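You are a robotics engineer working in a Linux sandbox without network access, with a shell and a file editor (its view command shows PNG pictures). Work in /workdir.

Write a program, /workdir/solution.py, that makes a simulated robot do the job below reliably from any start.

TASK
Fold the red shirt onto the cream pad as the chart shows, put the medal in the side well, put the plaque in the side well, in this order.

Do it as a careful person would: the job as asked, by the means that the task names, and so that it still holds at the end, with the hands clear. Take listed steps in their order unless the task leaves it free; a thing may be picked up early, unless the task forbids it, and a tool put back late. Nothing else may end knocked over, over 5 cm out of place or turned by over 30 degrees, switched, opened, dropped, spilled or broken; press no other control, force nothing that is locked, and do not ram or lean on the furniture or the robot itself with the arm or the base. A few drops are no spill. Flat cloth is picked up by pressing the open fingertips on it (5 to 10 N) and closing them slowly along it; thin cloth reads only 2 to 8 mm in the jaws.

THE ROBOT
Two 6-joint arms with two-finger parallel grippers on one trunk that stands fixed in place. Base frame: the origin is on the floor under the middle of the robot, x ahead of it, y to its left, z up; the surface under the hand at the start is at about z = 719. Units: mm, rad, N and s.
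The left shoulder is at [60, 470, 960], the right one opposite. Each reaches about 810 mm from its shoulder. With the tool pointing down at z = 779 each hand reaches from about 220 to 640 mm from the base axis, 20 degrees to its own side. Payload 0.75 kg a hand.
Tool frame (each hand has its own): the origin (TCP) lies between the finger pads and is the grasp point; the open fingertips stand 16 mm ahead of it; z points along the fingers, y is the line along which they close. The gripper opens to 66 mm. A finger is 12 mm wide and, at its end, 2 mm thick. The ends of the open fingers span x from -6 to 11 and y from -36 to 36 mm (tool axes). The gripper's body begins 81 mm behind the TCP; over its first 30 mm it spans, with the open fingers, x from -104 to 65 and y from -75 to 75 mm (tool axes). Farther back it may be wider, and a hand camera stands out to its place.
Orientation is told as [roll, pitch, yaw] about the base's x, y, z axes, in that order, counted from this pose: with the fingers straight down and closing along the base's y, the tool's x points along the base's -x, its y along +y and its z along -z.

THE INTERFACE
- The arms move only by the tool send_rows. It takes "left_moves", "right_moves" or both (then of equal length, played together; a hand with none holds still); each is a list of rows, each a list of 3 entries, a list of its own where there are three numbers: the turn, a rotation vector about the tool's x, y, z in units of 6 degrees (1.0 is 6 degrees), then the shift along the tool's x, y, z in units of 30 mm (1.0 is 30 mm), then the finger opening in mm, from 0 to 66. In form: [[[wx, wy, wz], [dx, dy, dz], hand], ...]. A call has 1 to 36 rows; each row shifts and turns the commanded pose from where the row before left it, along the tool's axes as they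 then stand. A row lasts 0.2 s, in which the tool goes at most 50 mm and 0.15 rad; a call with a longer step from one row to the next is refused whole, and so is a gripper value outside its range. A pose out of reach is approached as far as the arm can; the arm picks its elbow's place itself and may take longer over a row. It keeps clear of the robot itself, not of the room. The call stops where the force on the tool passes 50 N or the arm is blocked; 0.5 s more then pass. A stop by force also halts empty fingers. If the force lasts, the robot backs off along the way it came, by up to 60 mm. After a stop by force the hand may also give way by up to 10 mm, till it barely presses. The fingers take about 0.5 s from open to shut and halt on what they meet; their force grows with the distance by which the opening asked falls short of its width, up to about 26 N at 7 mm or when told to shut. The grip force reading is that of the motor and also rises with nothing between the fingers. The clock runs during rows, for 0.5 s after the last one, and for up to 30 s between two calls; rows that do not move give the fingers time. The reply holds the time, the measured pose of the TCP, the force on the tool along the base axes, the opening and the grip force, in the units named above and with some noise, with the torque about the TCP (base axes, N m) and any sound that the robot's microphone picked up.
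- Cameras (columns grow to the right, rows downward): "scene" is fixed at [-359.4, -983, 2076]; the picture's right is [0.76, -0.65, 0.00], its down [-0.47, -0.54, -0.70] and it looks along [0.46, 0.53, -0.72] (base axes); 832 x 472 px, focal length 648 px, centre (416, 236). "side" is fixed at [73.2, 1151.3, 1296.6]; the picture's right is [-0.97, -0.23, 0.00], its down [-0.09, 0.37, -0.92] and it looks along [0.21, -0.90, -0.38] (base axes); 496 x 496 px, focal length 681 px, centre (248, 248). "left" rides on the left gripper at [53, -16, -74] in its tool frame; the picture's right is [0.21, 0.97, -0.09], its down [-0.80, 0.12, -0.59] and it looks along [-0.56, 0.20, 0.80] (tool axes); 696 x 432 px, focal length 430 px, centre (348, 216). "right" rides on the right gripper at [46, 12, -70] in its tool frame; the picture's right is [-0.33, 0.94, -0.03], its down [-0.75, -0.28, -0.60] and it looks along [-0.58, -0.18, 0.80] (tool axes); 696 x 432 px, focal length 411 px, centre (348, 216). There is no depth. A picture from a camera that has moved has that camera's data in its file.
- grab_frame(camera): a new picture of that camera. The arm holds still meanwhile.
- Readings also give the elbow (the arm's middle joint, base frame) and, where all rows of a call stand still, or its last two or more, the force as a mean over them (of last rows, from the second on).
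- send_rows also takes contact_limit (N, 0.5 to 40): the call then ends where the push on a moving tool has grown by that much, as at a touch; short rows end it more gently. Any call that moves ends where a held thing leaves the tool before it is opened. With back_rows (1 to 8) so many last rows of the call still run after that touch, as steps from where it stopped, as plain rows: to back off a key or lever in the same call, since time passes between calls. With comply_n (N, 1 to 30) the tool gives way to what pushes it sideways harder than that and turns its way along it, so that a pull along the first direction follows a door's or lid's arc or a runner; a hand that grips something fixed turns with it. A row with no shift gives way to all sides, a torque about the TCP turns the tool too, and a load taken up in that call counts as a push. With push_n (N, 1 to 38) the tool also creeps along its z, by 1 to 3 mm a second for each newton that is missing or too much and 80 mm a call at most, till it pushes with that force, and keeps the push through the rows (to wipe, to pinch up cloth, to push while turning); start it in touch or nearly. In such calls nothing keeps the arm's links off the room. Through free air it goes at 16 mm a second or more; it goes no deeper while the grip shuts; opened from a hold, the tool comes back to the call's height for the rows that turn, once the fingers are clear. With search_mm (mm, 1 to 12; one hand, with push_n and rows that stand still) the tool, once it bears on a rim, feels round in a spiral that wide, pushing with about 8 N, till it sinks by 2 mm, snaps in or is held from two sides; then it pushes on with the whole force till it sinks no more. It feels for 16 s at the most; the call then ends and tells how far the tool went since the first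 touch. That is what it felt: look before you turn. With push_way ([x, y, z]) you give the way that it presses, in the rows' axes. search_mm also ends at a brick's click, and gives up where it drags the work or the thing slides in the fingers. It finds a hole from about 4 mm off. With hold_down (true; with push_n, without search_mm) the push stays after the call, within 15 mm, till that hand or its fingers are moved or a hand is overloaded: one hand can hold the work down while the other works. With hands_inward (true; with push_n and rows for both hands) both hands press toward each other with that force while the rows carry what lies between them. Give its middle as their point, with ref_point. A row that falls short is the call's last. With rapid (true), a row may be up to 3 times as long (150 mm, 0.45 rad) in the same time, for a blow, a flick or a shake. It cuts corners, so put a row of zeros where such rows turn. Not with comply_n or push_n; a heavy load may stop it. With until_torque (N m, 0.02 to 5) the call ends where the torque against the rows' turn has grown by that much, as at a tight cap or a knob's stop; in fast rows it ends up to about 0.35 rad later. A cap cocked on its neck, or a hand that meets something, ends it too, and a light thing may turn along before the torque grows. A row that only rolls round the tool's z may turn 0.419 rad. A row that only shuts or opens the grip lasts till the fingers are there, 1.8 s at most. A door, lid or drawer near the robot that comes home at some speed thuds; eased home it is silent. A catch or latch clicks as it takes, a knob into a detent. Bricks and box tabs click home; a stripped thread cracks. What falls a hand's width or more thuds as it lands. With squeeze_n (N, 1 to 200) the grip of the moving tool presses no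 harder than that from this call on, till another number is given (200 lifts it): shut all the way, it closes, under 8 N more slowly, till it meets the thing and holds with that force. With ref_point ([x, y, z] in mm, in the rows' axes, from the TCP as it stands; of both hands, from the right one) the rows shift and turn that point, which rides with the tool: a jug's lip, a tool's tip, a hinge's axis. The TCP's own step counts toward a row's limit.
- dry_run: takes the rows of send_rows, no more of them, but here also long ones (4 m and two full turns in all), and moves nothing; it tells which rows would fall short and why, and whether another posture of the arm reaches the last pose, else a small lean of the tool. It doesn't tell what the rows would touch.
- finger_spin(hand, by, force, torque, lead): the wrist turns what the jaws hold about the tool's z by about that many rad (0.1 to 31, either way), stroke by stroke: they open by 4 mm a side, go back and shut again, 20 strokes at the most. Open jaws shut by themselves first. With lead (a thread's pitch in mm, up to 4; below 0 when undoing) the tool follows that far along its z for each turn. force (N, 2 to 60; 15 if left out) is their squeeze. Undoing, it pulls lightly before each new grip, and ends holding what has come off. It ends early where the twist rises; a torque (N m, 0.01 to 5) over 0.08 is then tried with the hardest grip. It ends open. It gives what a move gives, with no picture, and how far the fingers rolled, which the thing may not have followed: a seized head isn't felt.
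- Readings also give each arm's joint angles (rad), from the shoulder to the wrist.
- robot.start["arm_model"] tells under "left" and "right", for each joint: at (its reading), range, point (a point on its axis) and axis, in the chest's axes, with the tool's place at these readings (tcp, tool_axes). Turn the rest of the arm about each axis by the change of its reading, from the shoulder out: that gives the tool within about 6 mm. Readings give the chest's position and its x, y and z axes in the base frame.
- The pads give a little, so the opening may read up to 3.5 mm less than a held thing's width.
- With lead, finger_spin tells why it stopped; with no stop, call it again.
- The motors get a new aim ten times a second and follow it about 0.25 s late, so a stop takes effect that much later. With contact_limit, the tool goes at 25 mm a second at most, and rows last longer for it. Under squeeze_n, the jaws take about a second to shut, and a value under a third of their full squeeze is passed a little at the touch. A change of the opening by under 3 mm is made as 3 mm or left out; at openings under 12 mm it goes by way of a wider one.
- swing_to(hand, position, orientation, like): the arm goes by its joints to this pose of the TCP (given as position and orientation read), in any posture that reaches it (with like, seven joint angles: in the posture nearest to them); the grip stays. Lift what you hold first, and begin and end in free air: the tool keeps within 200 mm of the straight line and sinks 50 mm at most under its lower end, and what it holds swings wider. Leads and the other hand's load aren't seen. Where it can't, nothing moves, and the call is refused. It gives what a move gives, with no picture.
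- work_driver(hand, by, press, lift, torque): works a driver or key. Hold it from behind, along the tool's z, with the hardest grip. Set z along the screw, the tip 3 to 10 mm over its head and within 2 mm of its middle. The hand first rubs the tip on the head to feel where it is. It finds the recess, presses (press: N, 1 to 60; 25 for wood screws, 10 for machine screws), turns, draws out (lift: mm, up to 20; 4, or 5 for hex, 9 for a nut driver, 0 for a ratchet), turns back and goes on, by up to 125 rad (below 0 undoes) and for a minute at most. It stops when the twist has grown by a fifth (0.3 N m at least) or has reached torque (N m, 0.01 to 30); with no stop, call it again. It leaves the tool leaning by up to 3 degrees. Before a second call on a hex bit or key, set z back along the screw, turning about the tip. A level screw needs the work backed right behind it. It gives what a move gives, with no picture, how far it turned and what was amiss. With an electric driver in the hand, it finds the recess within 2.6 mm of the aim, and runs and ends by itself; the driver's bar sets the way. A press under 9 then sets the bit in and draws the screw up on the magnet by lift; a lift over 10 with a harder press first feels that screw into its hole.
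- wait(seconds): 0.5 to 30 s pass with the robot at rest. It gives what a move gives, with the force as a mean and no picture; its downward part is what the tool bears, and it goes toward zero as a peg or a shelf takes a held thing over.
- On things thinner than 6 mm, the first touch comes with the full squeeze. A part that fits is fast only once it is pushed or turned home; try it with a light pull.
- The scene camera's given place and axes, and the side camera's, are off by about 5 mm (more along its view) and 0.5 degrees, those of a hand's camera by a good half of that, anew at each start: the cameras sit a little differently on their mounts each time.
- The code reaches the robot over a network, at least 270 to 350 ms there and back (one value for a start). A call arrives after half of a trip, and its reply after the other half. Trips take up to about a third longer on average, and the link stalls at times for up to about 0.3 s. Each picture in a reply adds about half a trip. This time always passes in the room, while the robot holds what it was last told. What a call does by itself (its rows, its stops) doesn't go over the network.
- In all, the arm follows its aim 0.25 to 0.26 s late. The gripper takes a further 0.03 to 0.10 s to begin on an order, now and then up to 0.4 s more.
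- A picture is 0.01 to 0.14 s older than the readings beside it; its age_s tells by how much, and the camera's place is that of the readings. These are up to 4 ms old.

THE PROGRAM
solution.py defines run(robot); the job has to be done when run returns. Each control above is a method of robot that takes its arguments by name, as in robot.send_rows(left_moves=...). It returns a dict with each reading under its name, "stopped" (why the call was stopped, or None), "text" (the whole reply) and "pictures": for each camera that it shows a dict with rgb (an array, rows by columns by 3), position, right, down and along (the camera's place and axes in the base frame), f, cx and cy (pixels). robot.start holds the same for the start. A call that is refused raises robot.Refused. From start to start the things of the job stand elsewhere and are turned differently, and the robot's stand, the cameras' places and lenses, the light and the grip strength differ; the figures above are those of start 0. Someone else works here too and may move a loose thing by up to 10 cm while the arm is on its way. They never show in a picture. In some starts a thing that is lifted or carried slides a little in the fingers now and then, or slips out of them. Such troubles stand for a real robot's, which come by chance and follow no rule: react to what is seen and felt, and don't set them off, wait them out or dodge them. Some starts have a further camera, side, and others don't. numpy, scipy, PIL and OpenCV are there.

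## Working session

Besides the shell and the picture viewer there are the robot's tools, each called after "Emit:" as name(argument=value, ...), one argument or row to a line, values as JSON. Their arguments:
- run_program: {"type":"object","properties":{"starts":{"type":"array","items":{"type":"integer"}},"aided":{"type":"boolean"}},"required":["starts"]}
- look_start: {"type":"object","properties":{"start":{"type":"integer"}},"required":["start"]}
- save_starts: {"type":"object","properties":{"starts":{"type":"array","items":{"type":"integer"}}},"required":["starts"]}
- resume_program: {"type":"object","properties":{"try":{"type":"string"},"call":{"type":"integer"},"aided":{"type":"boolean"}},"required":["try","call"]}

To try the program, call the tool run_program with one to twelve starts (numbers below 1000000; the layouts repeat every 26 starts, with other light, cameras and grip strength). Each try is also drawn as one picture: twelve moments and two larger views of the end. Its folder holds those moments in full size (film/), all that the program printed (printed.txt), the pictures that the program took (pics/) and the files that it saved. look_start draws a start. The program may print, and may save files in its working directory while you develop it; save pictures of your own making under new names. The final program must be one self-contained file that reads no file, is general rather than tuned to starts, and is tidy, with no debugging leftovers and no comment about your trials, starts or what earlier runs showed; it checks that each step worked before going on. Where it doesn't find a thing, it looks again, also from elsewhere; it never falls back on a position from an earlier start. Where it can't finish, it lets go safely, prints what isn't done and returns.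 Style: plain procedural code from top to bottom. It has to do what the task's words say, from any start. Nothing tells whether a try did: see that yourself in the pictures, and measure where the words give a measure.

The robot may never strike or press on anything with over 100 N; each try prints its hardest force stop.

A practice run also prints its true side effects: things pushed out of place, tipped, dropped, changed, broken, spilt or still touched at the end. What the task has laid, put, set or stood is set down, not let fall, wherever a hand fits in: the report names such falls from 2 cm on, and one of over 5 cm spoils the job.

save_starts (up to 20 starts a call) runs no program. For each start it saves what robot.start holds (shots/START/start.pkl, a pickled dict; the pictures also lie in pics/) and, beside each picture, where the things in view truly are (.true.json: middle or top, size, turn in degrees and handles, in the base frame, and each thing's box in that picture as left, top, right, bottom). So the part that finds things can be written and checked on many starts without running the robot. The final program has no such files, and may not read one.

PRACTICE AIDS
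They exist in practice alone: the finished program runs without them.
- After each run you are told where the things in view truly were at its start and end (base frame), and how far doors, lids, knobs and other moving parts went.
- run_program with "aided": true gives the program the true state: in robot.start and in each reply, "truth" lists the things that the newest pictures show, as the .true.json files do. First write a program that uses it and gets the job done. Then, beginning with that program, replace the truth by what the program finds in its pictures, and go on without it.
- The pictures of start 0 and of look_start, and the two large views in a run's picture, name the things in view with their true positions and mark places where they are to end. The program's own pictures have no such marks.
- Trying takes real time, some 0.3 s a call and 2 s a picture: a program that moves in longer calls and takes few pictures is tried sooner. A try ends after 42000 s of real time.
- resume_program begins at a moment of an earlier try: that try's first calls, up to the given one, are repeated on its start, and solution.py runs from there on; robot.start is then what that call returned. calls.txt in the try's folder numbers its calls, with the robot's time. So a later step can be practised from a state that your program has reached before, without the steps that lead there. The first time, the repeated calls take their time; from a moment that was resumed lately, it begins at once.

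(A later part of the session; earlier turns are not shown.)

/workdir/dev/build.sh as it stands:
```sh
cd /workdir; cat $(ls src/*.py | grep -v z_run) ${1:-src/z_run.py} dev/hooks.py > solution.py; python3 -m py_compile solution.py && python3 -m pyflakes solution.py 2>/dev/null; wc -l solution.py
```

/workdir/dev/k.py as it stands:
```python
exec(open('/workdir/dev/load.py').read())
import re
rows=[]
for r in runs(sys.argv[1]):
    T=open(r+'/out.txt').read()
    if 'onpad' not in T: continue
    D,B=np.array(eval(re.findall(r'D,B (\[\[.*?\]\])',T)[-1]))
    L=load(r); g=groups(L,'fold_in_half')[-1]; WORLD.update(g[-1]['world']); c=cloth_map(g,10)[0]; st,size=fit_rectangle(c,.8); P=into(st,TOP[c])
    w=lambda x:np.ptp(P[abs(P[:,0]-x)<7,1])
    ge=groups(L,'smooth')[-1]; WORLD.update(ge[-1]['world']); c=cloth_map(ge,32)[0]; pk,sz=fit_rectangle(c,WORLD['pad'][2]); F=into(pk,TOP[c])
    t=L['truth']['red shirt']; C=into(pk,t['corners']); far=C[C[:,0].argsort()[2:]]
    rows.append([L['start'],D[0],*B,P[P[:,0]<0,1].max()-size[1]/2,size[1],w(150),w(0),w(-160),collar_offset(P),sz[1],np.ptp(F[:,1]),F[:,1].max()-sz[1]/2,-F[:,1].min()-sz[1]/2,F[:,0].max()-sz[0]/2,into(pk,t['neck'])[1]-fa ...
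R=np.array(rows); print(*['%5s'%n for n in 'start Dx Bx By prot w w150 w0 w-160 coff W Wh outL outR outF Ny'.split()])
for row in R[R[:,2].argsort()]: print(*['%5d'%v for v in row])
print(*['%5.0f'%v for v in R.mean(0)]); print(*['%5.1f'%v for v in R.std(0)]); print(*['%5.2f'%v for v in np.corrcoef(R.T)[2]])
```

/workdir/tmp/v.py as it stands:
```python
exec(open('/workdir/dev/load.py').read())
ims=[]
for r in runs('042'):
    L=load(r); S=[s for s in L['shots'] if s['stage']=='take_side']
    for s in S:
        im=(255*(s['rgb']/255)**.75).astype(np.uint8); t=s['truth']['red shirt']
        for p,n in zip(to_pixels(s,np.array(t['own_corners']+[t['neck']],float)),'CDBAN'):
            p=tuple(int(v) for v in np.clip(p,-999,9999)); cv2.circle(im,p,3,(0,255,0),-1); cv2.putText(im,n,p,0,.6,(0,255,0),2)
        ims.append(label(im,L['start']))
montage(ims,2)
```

View /workdir/tmp/m.png

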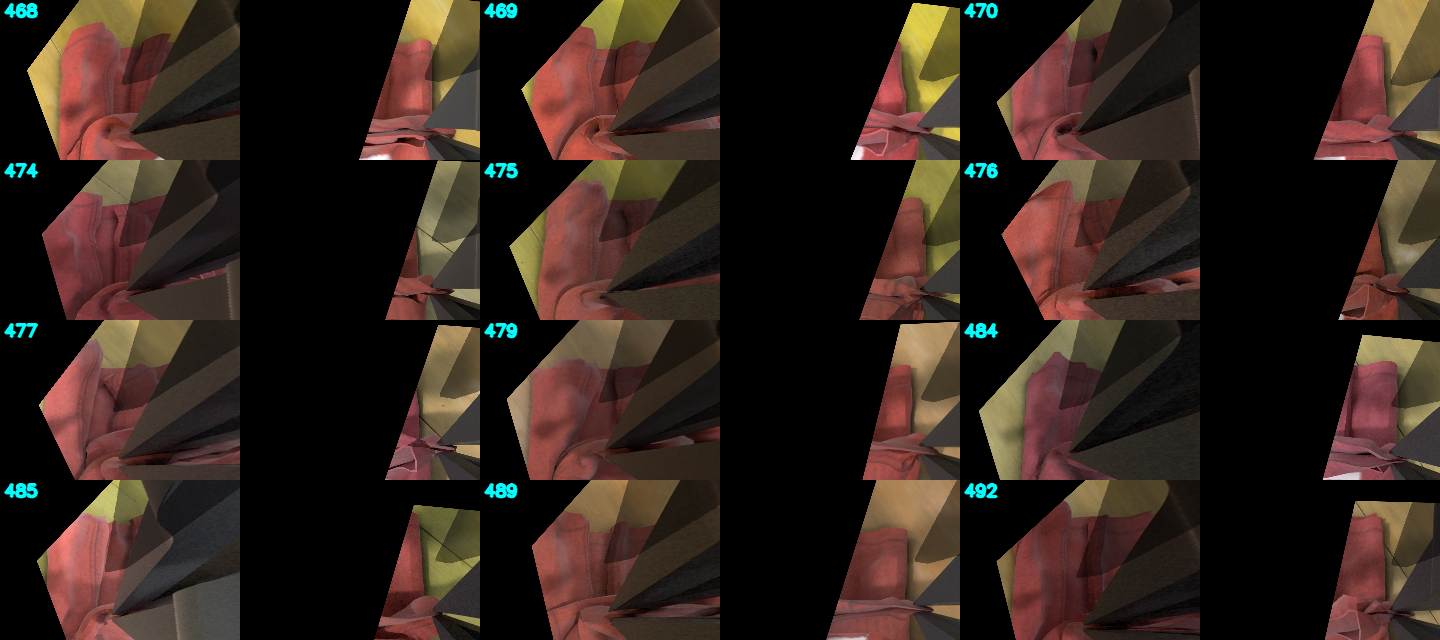

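```bash
cd /workdir && cat dev/h.py; python3 dev/h.py 060_start470 'fold_in_half|tow_onto|smooth' 4 330
```

```text
# h.py runs stage-regex cols size : cropped mosaics (auto scale) of the see_cloth groups whose stage matches
exec(open('/workdir/dev/load.py').read())
import re
a=sys.argv; ims=[]; S=int(a[4])
for r in runs(a[1]):
    L=load(r); G=[]; last=None
    for s in L['shots']:
        if '_cloth/look' in s['stage']:
            if last is None or last['stage']!=s['stage'] or s['n']-last['n']>4: G.append([])
            G[-1].append(s); last=s
        else: last=None
    G=[g for g in G if re.search(a[2],g[0]['stage'])]
    for g in eval('G['+(a[5] if len(a)>5 else ':')+']'):
        t=g[-1]['truth'].get('red shirt'); WORLD.update(g[-1]['world']); P=TOP[cloth_map(g,10)[0]]
        if not len(P): continue
        c=(P.min(0)+P.max(0))/2; half=max(np.ptp(P,axis=0).max()/2+15,160); h=35 if into(WORLD['pad'],c)[1]>-150 else 8
        m=Map(g,c-half,c+half-.01,2*half/S,h).poly(out_of(WORLD['pad'],PAD))
        if t: m.dots(t['own_corners']+[t['neck']])
        ims.append(m.lab('%d #%d %s'%(L['start'],g[-1]['n'],g[0]['stage'].split('/')[0][:12])))
montage(ims,int(a[3])); print(len(ims))
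4
```

View /workdir/tmp/m.png

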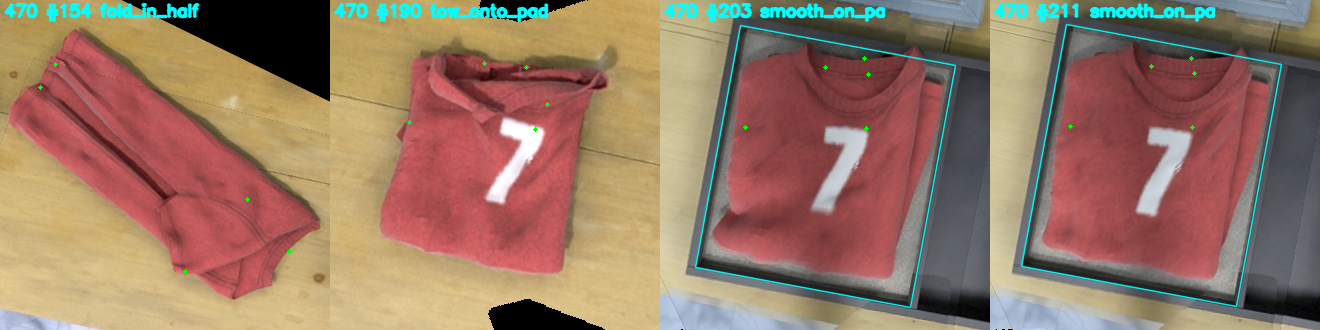

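```bash
cd /workdir && sh dev/build.sh && timeout 550 python3 dev/mock.py 039_start0 2>&1 | cut -c1-200 | tail -3
```

```text
1518 solution.py
The shirt is 217 by 191 mm, 0 mm off the middle and 1 degrees askew; it sticks out by 1 mm at most.
0 calls 166 rows 1086 {}
```

Emit:
run_program(
  starts=[471,472,473,478,480,481,482,483,486,487,488,490],
  aided=true,
)

```text
start 471: the program ran to its end; ended at 579 s after 301 calls; force stops 0; side effects: none; picture: runs/061_start471/film.png
truly, at the start (base frame, mm): red shirt middle [361.0, -196.0, 749.0], its own corners (two of the hem, then the upper outer ends) [[306.0, -208.0, 730.0], [366.0, -191.0, 729.0], [379.0, -263.0, 729.0], [342.0, -74.0, 729.0]], the middle of its top edge [413.0, -171.0, 729.0], 22% lying open; medal middle [348.0, -421.0, 736.0], turned -106.0 degrees; side well top [385.0, 168.0, 733.0], turned -92.0 degrees; plaque middle [464.0, -389.0, 736.0], turned -51.0 degrees; shadow box middle [389.0, 278.0, 743.0], turned -92.0 degrees; pad middle [391.0, 321.0, 741.0]
truly, at the end (base frame, mm): red shirt middle [385.0, 324.0, 757.0], its own corners (two of the hem, then the upper outer ends) [[488.0, 336.0, 755.0], [483.0, 316.0, 761.0], [429.0, 378.0, 755.0], [379.0, 258.0, 757.0]], the middle of its top edge [484.0, 329.0, 765.0], 24% lying open; medal middle [433.0, 173.0, 742.0], turned -2.0 degrees; side well top [384.0, 170.0, 733.0], turned -93.0 degrees; plaque middle [335.0, 174.0, 742.0], turned -93.0 degrees; pad middle [390.0, 323.0, 741.0]; shadow box middle [388.0, 281.0, 743.0], turned -93.0 degrees; large picture frame middle [673.0, 390.0, 735.0], turned 94.0 degrees; grey frame glass middle [673.0, 390.0, 734.0], turned 94.0 degrees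; spotted backing board middle [673.0, 390.0, 732.0], turned 94.0 degrees
truly, parts that move: white frame strut turns from 0 (shut) to 38 (open) degrees: 38.4 at the start, 38.4 to 38.4 on the way, 38.4 at the end; spray bottle trigger turns from 0 (shut) to 20 (open) degrees: -0 at the start, -0 to -0 on the way, -0 at the end
The shirt is 209 by 164 mm, 2 mm off the middle and 2 degrees askew; it sticks out by 7 mm at most.
Carrying the medal: a move was stopped in row 10 (right hand): the held thing left the tool; the commanded pose is now the measured one
Carrying the medal: a move was stopped in row 10 (right hand): the held thing left the tool; the commanded pose is now the measured one
Carrying the plaque: a move was stopped in row 13 (right hand): the held thing left the tool; the commanded pose is now the measured one
Carrying the plaque: a move was stopped in row 20 (right hand): the held thing left the tool; the commanded pose is now the measured one

start 472: the program ran to its end; ended at 523 s after 260 calls; force stops 0; side effects: none; picture: runs/061_start472/film.png
truly, at the start (base frame, mm): red shirt middle [380.0, 11.0, 743.0], its own corners (two of the hem, then the upper outer ends) [[325.0, 7.0, 724.0], [386.0, 15.0, 723.0], [389.0, -58.0, 722.0], [379.0, 135.0, 723.0]], the middle of its top edge [436.0, 28.0, 723.0], 22% lying open; medal middle [336.0, -367.0, 730.0], turned -87.0 degrees; side well top [343.0, 331.0, 727.0], turned -86.0 degrees; plaque middle [427.0, -358.0, 730.0], turned -157.0 degrees
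truly, at the end (base frame, mm): red shirt middle [319.0, 492.0, 751.0], its own corners (two of the hem, then the upper outer ends) [[417.0, 521.0, 750.0], [422.0, 485.0, 752.0], [345.0, 553.0, 749.0], [331.0, 448.0, 752.0]], the middle of its top edge [422.0, 500.0, 757.0], 27% lying open; medal middle [391.0, 337.0, 736.0], turned 3.0 degrees; side well top [343.0, 334.0, 727.0], turned -86.0 degrees; plaque middle [291.0, 334.0, 736.0], turned -85.0 degrees; shadow box middle [335.0, 444.0, 737.0], turned -86.0 degrees; pad middle [332.0, 488.0, 735.0]; large picture frame middle [641.0, 479.0, 729.0], turned 96.0 degrees; grey frame glass middle [641.0, 479.0, 728.0], turned 96.0 degrees; spotted backing board middle [641.0, 479.0, 726.0], turned 96.0 degrees
truly, parts that move: white frame strut turns from 0 (shut) to 38 (open) degrees: 38.4 at the start, 38.4 to 38.4 on the way, 38.4 at the end
The shirt is 207 by 179 mm, 10 mm off the middle and 1 degrees askew; it sticks out by 13 mm at most.
Carrying the medal: a move was stopped in row 21 (right hand): the held thing left the tool; the commanded pose is now the measured one

start 473: the program ran to its end; ended at 549 s after 266 calls; force stops 0; side effects: none; picture: runs/061_start473/film.png
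truly, at the start (base frame, mm): red shirt middle [400.0, 58.0, 735.0], its own corners (two of the hem, then the upper outer ends) [[347.0, 41.0, 716.0], [405.0, 63.0, 715.0], [425.0, -7.0, 714.0], [370.0, 177.0, 715.0]], the middle of its top edge [450.0, 87.0, 715.0], 22% lying open; medal middle [268.0, -232.0, 723.0], turned -74.0 degrees; side well top [491.0, 334.0, 719.0], turned -103.0 degrees; plaque middle [396.0, -284.0, 722.0], turned -86.0 degrees
truly, at the end (base frame, mm): red shirt middle [526.0, 485.0, 743.0], its own corners (two of the hem, then the upper outer ends) [[630.0, 466.0, 741.0], [636.0, 427.0, 749.0], [513.0, 523.0, 740.0], [538.0, 455.0, 744.0]], the middle of its top edge [614.0, 458.0, 744.0], 27% lying open; medal middle [544.0, 325.0, 729.0], turned -12.0 degrees; side well top [491.0, 334.0, 719.0], turned -103.0 degrees; plaque middle [451.0, 343.0, 728.0], turned -103.0 degrees; spray bottle trigger middle [472.0, -702.0, 1079.0], turned to -0.0 degrees (shut 0.0, open 20.0); shadow box middle [516.0, 441.0, 729.0], turned -103.0 degrees; pad middle [526.0, 483.0, 727.0]; spray bottle middle [477.0, -738.0, 988.0], turned -82.0 degrees
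truly, parts that move: spray bottle trigger turns from 0 (shut) to 20 (open) degrees: -0 at the start, -0 to -0 on the way, -0 at the end; white frame strut turns from 0 (shut) to 38 (open) degrees: 38.4 at the start, 38.4 to 38.4 on the way, 38.4 at the end
The shirt is 213 by 176 mm, 7 mm off the middle and 1 degrees askew; it sticks out by 8 mm at most.

start 478: the program ran to its end; ended at 608 s after 305 calls; force stops 0; side effects: none; picture: runs/061_start478/film.png
truly, at the start (base frame, mm): red shirt middle [467.0, 54.0, 734.0], its own corners (two of the hem, then the upper outer ends) [[420.0, 24.0, 715.0], [470.0, 60.0, 714.0], [507.0, -3.0, 713.0], [408.0, 162.0, 714.0]], the middle of its top edge [507.0, 94.0, 714.0], 22% lying open; medal middle [409.0, -233.0, 723.0], turned -64.0 degrees; side well top [412.0, 411.0, 718.0], turned -70.0 degrees; plaque middle [588.0, -181.0, 721.0], turned 99.0 degrees; shadow box middle [374.0, 514.0, 728.0], turned -70.0 degrees; pad middle [359.0, 555.0, 726.0]
truly, at the end (base frame, mm): red shirt middle [333.0, 556.0, 742.0], its own corners (two of the hem, then the upper outer ends) [[439.0, 620.0, 745.0], [455.0, 565.0, 746.0], [323.0, 555.0, 735.0], [335.0, 510.0, 743.0]], the middle of its top edge [418.0, 583.0, 742.0], 27% lying open; medal middle [458.0, 433.0, 729.0], turned 20.0 degrees; side well top [410.0, 412.0, 718.0], turned -70.0 degrees; plaque middle [365.0, 397.0, 727.0], turned -70.0 degrees; shadow box middle [372.0, 516.0, 728.0], turned -70.0 degrees; pad middle [357.0, 556.0, 726.0]
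truly, parts that move: spray bottle trigger turns from 0 (shut) to 20 (open) degrees: -0 at the start, -0 to -0 on the way, -0 at the end; white frame strut turns from 0 (shut) to 38 (open) degrees: 38.4 at the start, 38.4 to 38.4 on the way, 38.4 at the end
Carrying the medal: a move was stopped in row 5 (right hand): the held thing left the tool; the commanded pose is now the measured one
The shirt is 219 by 176 mm, 13 mm off the middle and 3 degrees askew; it sticks out by 7 mm at most.
Carrying the medal: a move was stopped in row 6 (left hand): the held thing left the tool; the commanded pose is now the measured one

start 480: the program ran to its end; ended at 527 s after 270 calls; force stops 0; side effects: none; picture: runs/061_start480/film.png
truly, at the start (base frame, mm): red shirt middle [414.0, 35.0, 749.0], its own corners (two of the hem, then the upper outer ends) [[363.0, 13.0, 730.0], [419.0, 41.0, 729.0], [446.0, -28.0, 729.0], [373.0, 151.0, 729.0]], the middle of its top edge [461.0, 69.0, 729.0], 22% lying open; medal middle [425.0, -251.0, 736.0], turned -93.0 degrees; side well top [476.0, 341.0, 734.0], turned -100.0 degrees; plaque middle [254.0, -218.0, 736.0], turned -84.0 degrees; shadow box middle [495.0, 450.0, 744.0], turned -100.0 degrees; pad middle [502.0, 492.0, 742.0]
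truly, at the end (base frame, mm): red shirt middle [492.0, 496.0, 757.0], its own corners (two of the hem, then the upper outer ends) [[607.0, 517.0, 757.0], [606.0, 478.0, 758.0], [491.0, 543.0, 757.0], [483.0, 470.0, 759.0]], the middle of its top edge [591.0, 489.0, 760.0], 25% lying open; medal middle [525.0, 331.0, 742.0], turned -9.0 degrees; side well top [477.0, 342.0, 734.0], turned -100.0 degrees; plaque middle [431.0, 352.0, 742.0], turned -101.0 degrees; spray bottle middle [504.0, -678.0, 1002.0], turned -57.0 degrees; shadow box middle [495.0, 451.0, 744.0], turned -100.0 degrees; pad middle [503.0, 493.0, 742.0]
truly, parts that move: white frame strut turns from 0 (shut) to 38 (open) degrees: 38.4 at the start, 38.4 to 38.4 on the way, 38.4 at the end
The shirt is 209 by 169 mm, 3 mm off the middle and 5 degrees askew; it sticks out by 7 mm at most.

start 481: the program ran to its end; ended at 578 s after 278 calls; force stops 0; side effects: none; picture: runs/061_start481/film.png
truly, at the start (base frame, mm): red shirt middle [410.0, -78.0, 743.0], its own corners (two of the hem, then the upper outer ends) [[378.0, -123.0, 724.0], [411.0, -71.0, 723.0], [469.0, -116.0, 723.0], [315.0, 0.0, 723.0]], the middle of its top edge [433.0, -25.0, 723.0], 22% lying open; medal middle [380.0, -294.0, 731.0], turned -61.0 degrees; side well top [365.0, 305.0, 728.0], turned -81.0 degrees; plaque middle [498.0, -309.0, 731.0], turned 20.0 degrees
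truly, at the end (base frame, mm): red shirt middle [339.0, 462.0, 751.0], its own corners (two of the hem, then the upper outer ends) [[449.0, 509.0, 751.0], [455.0, 447.0, 754.0], [345.0, 523.0, 749.0], [358.0, 422.0, 752.0]], the middle of its top edge [435.0, 467.0, 748.0], 27% lying open; medal middle [411.0, 318.0, 737.0], turned 9.0 degrees; side well top [364.0, 305.0, 728.0], turned -81.0 degrees; plaque middle [319.0, 300.0, 737.0], turned -80.0 degrees; pad middle [340.0, 456.0, 736.0]; shadow box middle [347.0, 415.0, 738.0], turned -81.0 degrees; large picture frame middle [612.0, 511.0, 729.0], turned 100.0 degrees; grey frame glass middle [612.0, 511.0, 728.0], turned 100.0 degrees; spotted backing board middle [612.0, 511.0, 726.0], turned 100.0 degrees
truly, parts that move: white frame strut turns from 0 (shut) to 38 (open) degrees: 38.3 at the start, 38.3 to 38.3 on the way, 38.3 at the end; spray bottle trigger turns from 0 (shut) to 20 (open) degrees: -0 at the start, -0 to -0 on the way, -0 at the end
The shirt is 212 by 180 mm, 8 mm off the middle and 4 degrees askew; it sticks out by 4 mm at most.
Carrying the medal: a move was stopped in row 19 (right hand): the held thing left the tool; the commanded pose is now the measured one
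Carrying the plaque: a move was stopped in row 6 (right hand): the held thing left the tool; the commanded pose is now the measured one

start 482: the program ran to its end; ended at 520 s after 265 calls; force stops 0; side effects: none; picture: runs/061_start482/film.png
truly, at the start (base frame, mm): red shirt middle [363.0, -75.0, 742.0], its own corners (two of the hem, then the upper outer ends) [[312.0, -96.0, 723.0], [368.0, -70.0, 722.0], [393.0, -139.0, 721.0], [325.0, 42.0, 721.0]], the middle of its top edge [411.0, -43.0, 722.0], 22% lying open; medal middle [281.0, -328.0, 729.0], turned -106.0 degrees; side well top [342.0, 272.0, 726.0], turned -87.0 degrees; plaque middle [407.0, -362.0, 728.0], turned -106.0 degrees
truly, at the end (base frame, mm): red shirt middle [330.0, 427.0, 748.0], its own corners (two of the hem, then the upper outer ends) [[436.0, 475.0, 751.0], [437.0, 424.0, 752.0], [343.0, 464.0, 747.0], [336.0, 365.0, 752.0]], the middle of its top edge [428.0, 441.0, 751.0], 27% lying open; medal middle [389.0, 275.0, 735.0], turned -88.0 degrees; side well top [341.0, 273.0, 726.0], turned -88.0 degrees; plaque middle [293.0, 273.0, 734.0], turned -88.0 degrees; pad middle [334.0, 426.0, 734.0]; shadow box middle [336.0, 384.0, 736.0], turned -88.0 degrees; large picture frame middle [638.0, 419.0, 727.0], turned 92.0 degrees; grey frame glass middle [638.0, 419.0, 726.0], turned 92.0 degrees; spotted backing board middle [638.0, 419.0, 724.0], turned 92.0 degrees
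truly, parts that move: white frame strut turns from 0 (shut) to 38 (open) degrees: 38.4 at the start, 38.4 to 38.4 on the way, 38.4 at the end
The shirt is 206 by 182 mm, 3 mm off the middle and 4 degrees askew; it sticks out by 7 mm at most.

start 483: the program ran to its end; ended at 535 s after 270 calls; force stops 0; side effects: none; picture: runs/061_start483/film.png
truly, at the start (base frame, mm): red shirt middle [347.0, -97.0, 732.0], its own corners (two of the hem, then the upper outer ends) [[296.0, -119.0, 713.0], [351.0, -92.0, 712.0], [378.0, -160.0, 711.0], [308.0, 19.0, 712.0]], the middle of its top edge [394.0, -64.0, 712.0], 22% lying open; medal middle [306.0, -320.0, 720.0], turned -64.0 degrees; side well top [366.0, 268.0, 716.0], turned -99.0 degrees; plaque middle [422.0, -371.0, 718.0], turned 28.0 degrees; shadow box middle [384.0, 377.0, 726.0], turned -99.0 degrees
truly, at the end (base frame, mm): red shirt middle [385.0, 426.0, 741.0], its own corners (two of the hem, then the upper outer ends) [[493.0, 436.0, 737.0], [493.0, 397.0, 743.0], [386.0, 457.0, 739.0], [393.0, 406.0, 742.0]], the middle of its top edge [478.0, 410.0, 743.0], 25% lying open; medal middle [415.0, 265.0, 726.0], turned -10.0 degrees; side well top [366.0, 269.0, 716.0], turned -99.0 degrees; plaque middle [313.0, 279.0, 724.0], turned 80.0 degrees; pad middle [390.0, 420.0, 724.0]; shadow box middle [384.0, 378.0, 726.0], turned -99.0 degrees
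truly, parts that move: white frame strut turns from 0 (shut) to 38 (open) degrees: 38.4 at the start, 38.4 to 38.4 on the way, 38.4 at the end
The shirt is 210 by 167 mm, 5 mm off the middle and 1 degrees askew; it sticks out by 6 mm at most.

start 486: the program ran to its end; ended at 531 s after 269 calls; force stops 0; side effects: none; picture: runs/061_start486/film.png
truly, at the start (base frame, mm): red shirt middle [459.0, 51.0, 742.0], its own corners (two of the hem, then the upper outer ends) [[407.0, 31.0, 723.0], [463.0, 57.0, 721.0], [487.0, -13.0, 721.0], [423.0, 169.0, 721.0]], the middle of its top edge [507.0, 83.0, 722.0], 22% lying open; medal middle [453.0, -220.0, 729.0], turned -133.0 degrees; side well top [437.0, 300.0, 726.0], turned -82.0 degrees; plaque middle [556.0, -277.0, 729.0], turned 9.0 degrees; shadow box middle [422.0, 410.0, 736.0], turned -82.0 degrees
truly, at the end (base frame, mm): red shirt middle [409.0, 453.0, 749.0], its own corners (two of the hem, then the upper outer ends) [[497.0, 475.0, 750.0], [516.0, 436.0, 754.0], [419.0, 513.0, 748.0], [454.0, 417.0, 751.0]], the middle of its top edge [511.0, 466.0, 753.0], 26% lying open; medal middle [487.0, 312.0, 735.0], turned -82.0 degrees; side well top [437.0, 300.0, 726.0], turned -82.0 degrees; plaque middle [392.0, 294.0, 735.0], turned -82.0 degrees; pad middle [415.0, 453.0, 734.0]; shadow box middle [422.0, 410.0, 736.0], turned -82.0 degrees
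truly, parts that move: white frame strut turns from 0 (shut) to 38 (open) degrees: 38.3 at the start, 38.3 to 38.3 on the way, 38.3 at the end
The shirt is 210 by 184 mm, 8 mm off the middle and 2 degrees askew; it sticks out by 13 mm at most.

start 487: the program ran to its end; ended at 532 s after 276 calls; force stops 0; side effects: none; picture: runs/061_start487/film.png
truly, at the start (base frame, mm): red shirt middle [385.0, -39.0, 743.0], its own corners (two of the hem, then the upper outer ends) [[334.0, -62.0, 725.0], [389.0, -33.0, 723.0], [418.0, -101.0, 723.0], [340.0, 76.0, 723.0]], the middle of its top edge [430.0, -3.0, 724.0], 22% lying open; medal middle [323.0, -362.0, 732.0], turned -65.0 degrees; side well top [375.0, 254.0, 728.0], turned -79.0 degrees; plaque middle [514.0, -314.0, 730.0], turned 79.0 degrees
truly, at the end (base frame, mm): red shirt middle [335.0, 413.0, 750.0], its own corners (two of the hem, then the upper outer ends) [[437.0, 466.0, 759.0], [471.0, 402.0, 762.0], [332.0, 477.0, 749.0], [357.0, 371.0, 753.0]], the middle of its top edge [422.0, 423.0, 746.0], 28% lying open; medal middle [420.0, 271.0, 738.0], turned 11.0 degrees; side well top [374.0, 257.0, 728.0], turned -79.0 degrees; plaque middle [329.0, 251.0, 736.0], turned 101.0 degrees; pad middle [344.0, 407.0, 736.0]; shadow box middle [353.0, 365.0, 738.0], turned -79.0 degrees; large picture frame middle [628.0, 473.0, 729.0], turned 98.0 degrees; grey frame glass middle [628.0, 473.0, 728.0], turned 98.0 degrees; spotted backing board middle [628.0, 473.0, 726.0], turned 98.0 degrees
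truly, parts that move: white frame strut turns from 0 (shut) to 38 (open) degrees: 38.4 at the start, 38.4 to 38.4 on the way, 38.4 at the end; spray bottle trigger turns from 0 (shut) to 20 (open) degrees: -0 at the start, -0 to -0 on the way, -0 at the end
The shirt is 219 by 179 mm, 9 mm off the middle and 2 degrees askew; it sticks out by 10 mm at most.

start 488: the program ran to its end; ended at 525 s after 263 calls; force stops 0; side effects: none; picture: runs/061_start488/film.png
truly, at the start (base frame, mm): red shirt middle [392.0, -164.0, 735.0], its own corners (two of the hem, then the upper outer ends) [[336.0, -162.0, 716.0], [398.0, -161.0, 715.0], [392.0, -234.0, 714.0], [406.0, -42.0, 715.0]], the middle of its top edge [449.0, -155.0, 715.0], 22% lying open; medal middle [351.0, -366.0, 722.0], turned -94.0 degrees; side well top [519.0, 235.0, 719.0], turned -101.0 degrees; plaque middle [482.0, -394.0, 721.0], turned 78.0 degrees; spray bottle trigger middle [499.0, -798.0, 1078.0], turned to -0.0 degrees (shut 0.0, open 20.0); spray bottle middle [525.0, -824.0, 988.0], turned -44.0 degrees
truly, at the end (base frame, mm): red shirt middle [554.0, 386.0, 742.0], its own corners (two of the hem, then the upper outer ends) [[670.0, 433.0, 743.0], [643.0, 281.0, 741.0], [606.0, 413.0, 736.0], [551.0, 333.0, 744.0]], the middle of its top edge [655.0, 382.0, 739.0], 29% lying open; medal middle [571.0, 233.0, 728.0], turned -11.0 degrees; side well top [516.0, 236.0, 719.0], turned -101.0 degrees; plaque middle [468.0, 246.0, 727.0], turned 81.0 degrees; pad middle [545.0, 386.0, 727.0]; shadow box middle [537.0, 344.0, 729.0], turned -101.0 degrees; spray bottle trigger middle [499.0, -798.0, 1078.0], turned to -0.0 degrees (shut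 0.0, open 20.0)
truly, parts that move: spray bottle trigger turns from 0 (shut) to 20 (open) degrees: -0 at the start, -0 to -0 on the way, -0 at the end
The shirt is 200 by 205 mm, 10 mm off the middle and 4 degrees askew; it sticks out by 29 mm at most.
Not done: folding the shirt as neatly as the chart shows.

start 490: the program ran to its end; ended at 497 s after 263 calls; force stops 0; side effects: none; picture: runs/061_start490/film.png
truly, at the start (base frame, mm): red shirt middle [394.0, -115.0, 747.0], its own corners (two of the hem, then the upper outer ends) [[340.0, -128.0, 728.0], [399.0, -110.0, 727.0], [415.0, -181.0, 727.0], [371.0, 6.0, 727.0]], the middle of its top edge [446.0, -88.0, 727.0], 22% lying open; medal middle [222.0, -353.0, 735.0], turned -83.0 degrees; side well top [433.0, 174.0, 731.0], turned -95.0 degrees; plaque middle [333.0, -424.0, 735.0], turned 118.0 degrees; shadow box middle [442.0, 284.0, 741.0], turned -95.0 degrees; pad middle [446.0, 327.0, 739.0]
truly, at the end (base frame, mm): red shirt middle [441.0, 336.0, 755.0], its own corners (two of the hem, then the upper outer ends) [[531.0, 328.0, 752.0], [545.0, 311.0, 756.0], [460.0, 409.0, 752.0], [480.0, 265.0, 758.0]], the middle of its top edge [541.0, 320.0, 756.0], 23% lying open; medal middle [482.0, 170.0, 741.0], turned -5.0 degrees; side well top [431.0, 176.0, 731.0], turned -95.0 degrees; plaque middle [383.0, 182.0, 741.0], turned 85.0 degrees; pad middle [445.0, 329.0, 739.0]; shadow box middle [441.0, 286.0, 741.0], turned -95.0 degrees; spray bottle trigger middle [462.0, -787.0, 1091.0], turned to -0.0 degrees (shut 0.0, open 20.0); spray bottle middle [470.0, -822.0, 1000.0], turned -76.0 degrees
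truly, parts that move: spray bottle trigger turns from 0 (shut) to 20 (open) degrees: -0 at the start, -0 to -0 on the way, -0 at the end
The shirt is 206 by 163 mm, 8 mm off the middle and 3 degrees askew; it sticks out by 7 mm at most.
```

```bash
cd /workdir && mkdir -p tmp/v061 && cp src/*.py tmp/v061/ && python3 dev/r.py 061 300 4; cp tmp/m.png tmp/m1.png; python3 dev/v.py 061; python3 dev/k.py 061; python3 dev/h.py 061_start488 '.' 5 280; cut -c1-220 runs/061_start488/out.txt | grep -v "^cal\|^block" | head -70
```

```text
 471 hull 220x168 c(  0,  0) a -3 fill 0.93 | med 208x163 c( -1,  0) a -2 out(far,l,near,r) [6 3 2 3] | vs target [-2 -3 -2 -1] | N [99 18] top 29
 472 hull 223x190 c( -5,  1) a  1 fill 0.88 | med 206x179 c( -9,  3) a  1 out(far,l,near,r) [13  4  4  6] | vs target [-2  9  8  1] | N [94  2] top 36
 473 hull 221x189 c(  9,  2) a  0 fill 0.91 | med 212x176 c(  6,  2) a -1 out(far,l,near,r) [7 7 2 5] | vs target [10  7 -8  3] | N [86 -6] top 39
 478 hull 233x181 c(-10,  7) a -5 fill 0.91 | med 218x175 c(-10,  7) a -3 out(far,l,near,r) [5 6 5 4] | vs target [-7 17 13 -1] | N [74  0] top 31
 480 hull 222x179 c( -3, -2) a  5 fill 0.89 | med 208x168 c( -3,  0) a  4 out(far,l,near,r) [7 5 7 6] | vs target [ 2  3  9 -3] | N [82 11] top 31
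 481 hull 216x187 c(  7,  3) a -3 fill 0.95 | med 211x179 c(  6,  3) a -4 out(far,l,near,r) [3 3 2 3] | vs target [10 11 -7  4] | N [86  0] top 31
 482 hull 220x186 c(  3,  0) a  4 fill 0.92 | med 206x182 c(  3,  0) a  4 out(far,l,near,r) [7 3 5 2] | vs target [7 9 2 4] | N [99  1] top 29
 483 hull 218x172 c(  1,  5) a  0 fill 0.94 | med 209x166 c(  1,  4) a  1 out(far,l,near,r) [2 2 3 4] | vs target [ 0  1 -2 -9] | N [85 -4] top 36
 486 hull 224x197 c( -2,  0) a  3 fill 0.88 | med 209x184 c( -7,  3) a  2 out(far,l,near,r) [13  5  2  8] | vs target [ 3 13  5  4] | N [97  0] top 31
 487 hull 232x198 c(  5,  3) a  4 fill 0.87 | med 219x178 c(  5,  6) a  1 out(far,l,near,r) [8 8 9 6] | vs target [15 16  5 -4] | N [77 -9] top 27
 488 hull 215x236 c( 14,-17) a  4 fill 0.82 | med 199x204 c(  8, -3) a  4 out(far,l,near,r) [12  2  2 29] | vs target [ 14  15 -12  38] | N [98  3] top 43
 490 hull 218x173 c(  0,  6) a  2 fill 0.89 | med 205x162 c( -3,  6) a  2 out(far,l,near,r) [10  4  2  6] | vs target [  2   4   1 -13] | N [98 -8] top 36
start   FLx   FLy   NLx   NLy   NRx   NRy   FRx   FRy aSide aFold    cx    cy    Nx    Ny    Hx    Hy    hx    hy    sx    sy    pk   pad
  473   114    72   -92    91   -97   -79   112   -95    -4    -1     0     2    91    -4   112   -11   -78    83   -20  -429    -1   -13
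  481   118    85   -90    96  -102   -77   109   -96    -4    -4     0     4    95    -5   113     2   -79    82   -34  -426     5     9
  478   103    89  -106   102  -114   -70    98   -84    -3    -2   -22     7    66     4    96     3   -86    82  -190  -517     7    20
  472    93    81  -112    88  -106   -73    93   -87    -2     2   -12     5    90     6    88     9   -86    86    15  -452   -15     3
  471   109    76  -100    83   -99   -73    90   -86    -2     0    -5     0    93     9    95     7   -85    69    16  -294   -15    -3
  490    93    82  -102    87   -96   -67   100   -76    -2     2    -4     6    96     0    93    -1   -85    70     8  -303   -11    -5
  488   106   106   -92    91   -80   -90   117  -117    -1     3     8     1   108    16   114    -7   -78    86   -65  -350     7   -11
  487   107    85  -105    90   -98   -78   115   -85    -1     2    -8     7    78     0   112     5   -83    79   -27  -365   -10    11
  486    71    99  -101    93  -100   -78    95   -92    -1     0    -6     1    95     0    90    -9   -83    82   -63  -421     4     7
  483   107    86  -101    85   -99   -75   109   -79     0     0    -6     4    87     3   101    12   -86    77    13  -332   -14    -9
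  482   104    98  -105    79   -92   -82   112   -81     2     4    -4     0    93    10   102    18   -84    69    10  -398   -11     2
  480    95    89  -107    73   -96   -86   110   -82     2     3   -10     0    87    11   101    22   -75    76    -5  -460     3   -10
  481   102    88  -102    89   -99   -78   106   -89    -2     1    -6     4    91     4   102     4   -83    79   -29  -396    -4     0
  6.1  11.9   9.2   6.5   7.4   7.7   6.2   9.0  10.6   2.3   2.6   7.3   2.9   9.9   6.5   9.1  10.2   3.7   6.0  56.3  65.0   9.2  10.0
 0.31 -0.33  0.49 -0.47 -0.79  0.34 -0.45  0.26  0.35  1.00  0.76 -0.07 -0.40  0.08  0.53 -0.12  0.70  0.16 -0.49  0.32  0.05 -0.15 -0.22
 0.21  0.06 -0.25 -0.27  0.55 -0.54  0.60 -0.06  0.29 -0.40 -0.31 -0.48  1.00 -0.58 -0.46 -0.07 -0.08 -0.45  0.29 -0.34 -0.18 -0.07  0.53
start    Dx    Bx    By  prot     w  w150    w0 w-160  coff     W    Wh  outL  outR  outF    Ny
  488   199   322  -297     4   168   158   169   174    20   204   236     2    29    11    22
  471   237   326  -323     2   152   156   151   155    15   163   170     3     3     6    14
  478   218   331  -312     3   163   163   165   169     6   175   187     7     4     4     0
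  483   210   333  -324    13   156   157   155   158    -5   166   174     2     4     2     0
  490   217   333  -321     9   152   152   154   152    -2   162   172     3     6     7    -3
  482   237   335  -329     2   169   171   167   171     8   182   188     3     2     7     3
  481   219   336  -321     1   164   171   163   166    -7   179   186     4     2     3     0
  480   243   337  -321    17   157   159   158   158    -5   168   179     5     5     6     8
  472   224   339  -319     4   160   160   161   170     0   179   189     3     6    11     9
  486   208   346  -311     7   168   168   168   177    -9   184   196     4     7    12    -3
  473   219   347  -303     6   163   163   165   171   -10   176   190     7     6     7     6
  487   220   351  -315     4   168   168   171   174   -12   178   194     8     6     7     1
  481   221   336  -316     7   162   163   163   167    -0   177   189     5     7     8     5
  6.1  12.3   8.1   8.8   4.7   6.0   6.1   6.3   7.9  10.1  11.0  16.6   2.0   6.9   3.1   7.6
 0.01  0.05  1.00  0.04  0.09  0.34  0.51  0.43  0.43 -0.86 -0.08 -0.14  0.68 -0.40  0.14 -0.51
14
#1 t3 r3 survey/swing | l [426 432 422] e[ 0 -3  3] F[ 2 -2  3] w66.0 | r [ 367 -424  421] e[0 0 1] F[2 0 2] w66.0 
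#2 shot 0 left survey 
#3 shot 1 right survey 
#4 t9 r7 survey/swing | l [427 284 415] e[ 2  0 -4] F[-2  3 -2] w66.0 | r [389 -70 420] e[0 2 0] F[-2 -5 -4] w66.0 
#5 shot 2 left survey 
#6 shot 3 right survey 
#7 t14 r12 survey/swing | l [409  83 416] e[ 1  1 -3] F[-5  3 -4] w66.0 | r [ 413 -292  421] e[1 0 1] F[3 1 2] w66.0 
#8 shot 4 left survey 
#9 shot 5 right survey 
#10 t18 r15 survey/swing | l [400  60 149] e[ 0  0 -1] F[0 0 2] w66.0 | r [ 559 -279  128] e[-1  1 -2] F[0 0 0] w66.0 
#11 shot 6 left survey 
#12 shot 7 right survey 
#13 t22 r18 survey/swing | l [601 126 129] e[ 1  6 -1] F[-6  5  1] w66.0 | r [ 382 -199  151] e[2 1 1] F[ 2  2 -2] w66.0 
#14 shot 8 left survey 
#15 shot 9 right survey 
#16 t24 r21 survey/swing | l [540  38 130] e[ 0 -2  0] F[ 2 -1  0] w66.0 | r [ 503 -332  110] e[ 3 -2  0] F[-3 -1  0] w66.0 
#17 shot 10 left survey 
#18 shot 11 right survey 
#19 t28 r24 survey/swing | l [440 170 149] e[ 0  0 -1] F[ 3 -2 -1] w66.0 | r [520 -87 150] e[0 3 0] F[-4 -4 -1] w66.0 
#20 shot 12 left survey 
#21 shot 13 right survey 
#22 t43 r83 park_blocks/seek_block/look/swing | r [ 321 -370  332] e[0 2 2] F[3 1 2] w66.0 | l [329 420 289] e[-1  0  1] F[ 2 -1  1] w66.0 
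#23 shot 14 right park_blocks/seek_block/look S [[336,-162,716],[398,-161,715],[392,-234,714],[406,-42,715],[449,-155,715]] top 778
#24 t47 r88 park_blocks/carry_block/swing | r [ 330 -360  114] e[-1  0 -2] F[1 0 2] w66.0 | l [329 420 289] e[-1  0  1] F[ 2 -1  1] w66.0 
#25 shot 15 right park_blocks/carry_block S [[336,-162,716],[398,-161,715],[392,-234,714],[406,-42,715],[449,-155,715]] top 778
#26 t49 r90 park_blocks/carry_block/move | r [ 357 -363   42] e[0 1 1] F[0 0 0] w66.0 
#27 t51 r92 park_blocks/carry_block/move | r [ 357 -363    5] e[ 0  0 -1] F[-2 -1  2] w66.0 
#28 t53 r94 park_blocks/carry_block/move | r [ 358 -362    4] e[ 1  2 -2] F[-2  0  1] w52.6 
#29 t56 r98 park_blocks/carry_block/move | r [ 270 -517   20] e[0 0 0] F[ 2 -1 -1] w52.6 
#30 t57 r100 park_blocks/carry_block/move | r [ 267 -517    2] e[-3  1 -2] F[-2  0  7] w52.8 
#31 t58 r101 park_blocks/carry_block/move | r [ 268 -517    2] e[-2  1 -2] F[-2  1  2] w65.5 
#32 t60 r103 park_blocks/carry_block/move | r [ 272 -518  104] e[ 2 -1  0] F[ 0  1 -1] w65.5 
#33 t62 r104 park_blocks/seek_block/look/swing | r [ 273 -530  329] e[ 1  0 -1] F[ 0  0 -1] w65.5 
#34 shot 16 right park_blocks/seek_block/look S [[336,-162,716],[398,-161,715],[392,-234,714],[406,-42,715],[449,-155,715]] top 778
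#35 t65 r109 park_blocks/seek_block/look/swing | r [ 345 -378  328] e[-2  1 -2] F[-2  0 -1] w65.5 
#36 shot 17 right park_blocks/seek_block/look S [[336,-162,716],[398,-161,715],[392,-234,714],[406,-42,715],[449,-155,715]] top 778
#37 t70 r117 park_blocks/carry_block/swing | r [ 456 -383  115] e[-2  1 -1] F[0 1 1] w65.5 | l [329 420 289] e[-1  0  1] F[ 2 -1  2] w66.0 
#38 shot 18 right park_blocks/carry_block S [[336,-162,716],[398,-161,715],[392,-234,714],[406,-42,715],[449,-155,715]] top 778
#39 t73 r120 park_blocks/carry_block/move | r [ 486 -393   39] e[-3 -2 -2] F[-3  0  1] w65.5 
#40 t74 r121 park_blocks/carry_block/move | r [ 492 -391    8] e[4 0 2] F[-3  0  1] w65.5 
#41 t76 r123 park_blocks/carry_block/move | r [ 494 -391    8] e[5 0 2] F[-2 -1  1] w56.2 
#42 t79 r128 park_blocks/carry_block/move | r [ 374 -538   22] e[2 4 2] F[ 2  0 -2] w56.2 
#43 t80 r130 park_blocks/carry_block/move | r [ 371 -541    4] e[-1  0  0] F[-2  1  5] w56.2 
#44 t82 r131 park_blocks/carry_block/move | r [ 372 -541    3] e[ 0  1 -1] F[0 0 1] w66.0 
#45 t83 r133 park_blocks/carry_block/move | r [ 374 -543  103] e[ 2 -1 -1] F[ 0  0 -1] w66.0 
#46 t85 r135 park_blocks/seek_block/look/swing | r [ 379 -554  328] e[ 2  0 -2] F[-4  0  0] w66.0 
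#47 shot 19 right park_blocks/seek_block/look S [[336,-162,716],[398,-161,715],[392,-234,714],[406,-42,715],[449,-155,715]] top 778
#48 t91 r143 take_sleeves/see_cloth/shoot_cloth/look/swing | r [ 423 -137  351] e[-2  2  1] F[-5 -2 -2] w66.0 
#49 shot 20 right take_sleeves/see_cloth/shoot_cloth/look S [[336,-162,716],[398,-161,715],[392,-234,714],[406,-42,715],[449,-155,715]] top 778
heap [ 391.63 -156.03] [398.67 -35.33  -3.34] [[-55.0, -130.0], [7.0, -125.0], [5.0, -199.0], [8.0, -6.0], [57.0, -117.0]]
#50 t94 r147 take_sleeves/swing | r [ 330 -420  290] e[0 0 2] F[2 1 1] w66.0 
#51 t97 r149 take_sleeves/pinch/swing | l [362   1 115] e[-6 -2  0] F[-2  3  1] w66.0 
#52 shot 21 left take_sleeves/pinch/cloth_shift S [[336,-162,716],[398,-161,715],[392,-234,714],[406,-42,715],[449,-155,715]] top 778
shift left [0 0] likeness 0.92 seen 0.92
#53 t99 r151 take_sleeves/pinch/touch_down/move | l [398 -37  23] e[-5  3 -5] F[-3  4  1] w31.9 
#54 t100 r159 take_sleeves/pinch/touch_down/move | l [406 -45   5] e[ 4 -5  7] F[-3  4  3] w31.9 
#55 t102 r181 take_sleeves/pinch | l [406 -46   6] e[ 4 -6  7] F[-1  1  1] w1.9 
#56 t105 r213 take_sleeves/move | l [412  97 291] e[ 5 -3  1] F[ 4 -4  1] w1.9 
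#57 t108 r236 take_sleeves/swing | r [ 458 -203  231] e[-1  1  1] F[-6 -2 -2] w66.0 
#58 shot 22 right take_sleeves S [[343,-58,715],[407,-48,715],[442,-203,716],[408,95,1000],[486,35,764]] top 1008
B [  55.65 -158.61] [[-54.0, -26.0], [9.0, -12.0], [53.0, -165.0], [2.0, 131.0], [83.0, 75.0]]
#59 t111 r251 take_sleeves/swing | r [ 452 -207  139] e[-1  2 -2] F[5 2 0] w66.0 
#60 shot 23 right take_sleeves S [[343,-58,715],[407,-48,715],[442,-203,716],[408,95,1000],[486,35,764]] top 1009
B [  54.91 -161.08] [[-54.0, -26.0], [9.0, -12.0], [53.0, -165.0], [2.0, 131.0], [83.0, 75.0]]
#61 t113 r271 take_sleeves/pinch/swing | r [ 445 -238  114] e[ 0  1 -1] F[ 4  2 -2] w66.0 
#62 t115 r283 take_sleeves/pinch/touch_down/move | r [ 447 -183   26] e[-1  0 -2] F[-1 -1  2] w37.9 
#63 t116 r293 take_sleeves/pinch/touch_down/move | r [ 450 -179    4] e[2 4 5] F[-4 -1  8] w38.4 
#64 t118 r308 take_sleeves/pinch | r [ 452 -178    4] e[4 5 6] F[-2 -2  7] w2.6 
lay1 [612.07 126.9 ] [334.03 -11.1    0.71] 18.594614013497278
#65 t122 r345 lay_by_sleeves/move | l [452  85 392] e[ 4 -2 -8] F[-4  4 -4] w1.9 | r [ 741 -252  401] e[ 4 -2  1] F[-6 -2 -3] w2.6 
```

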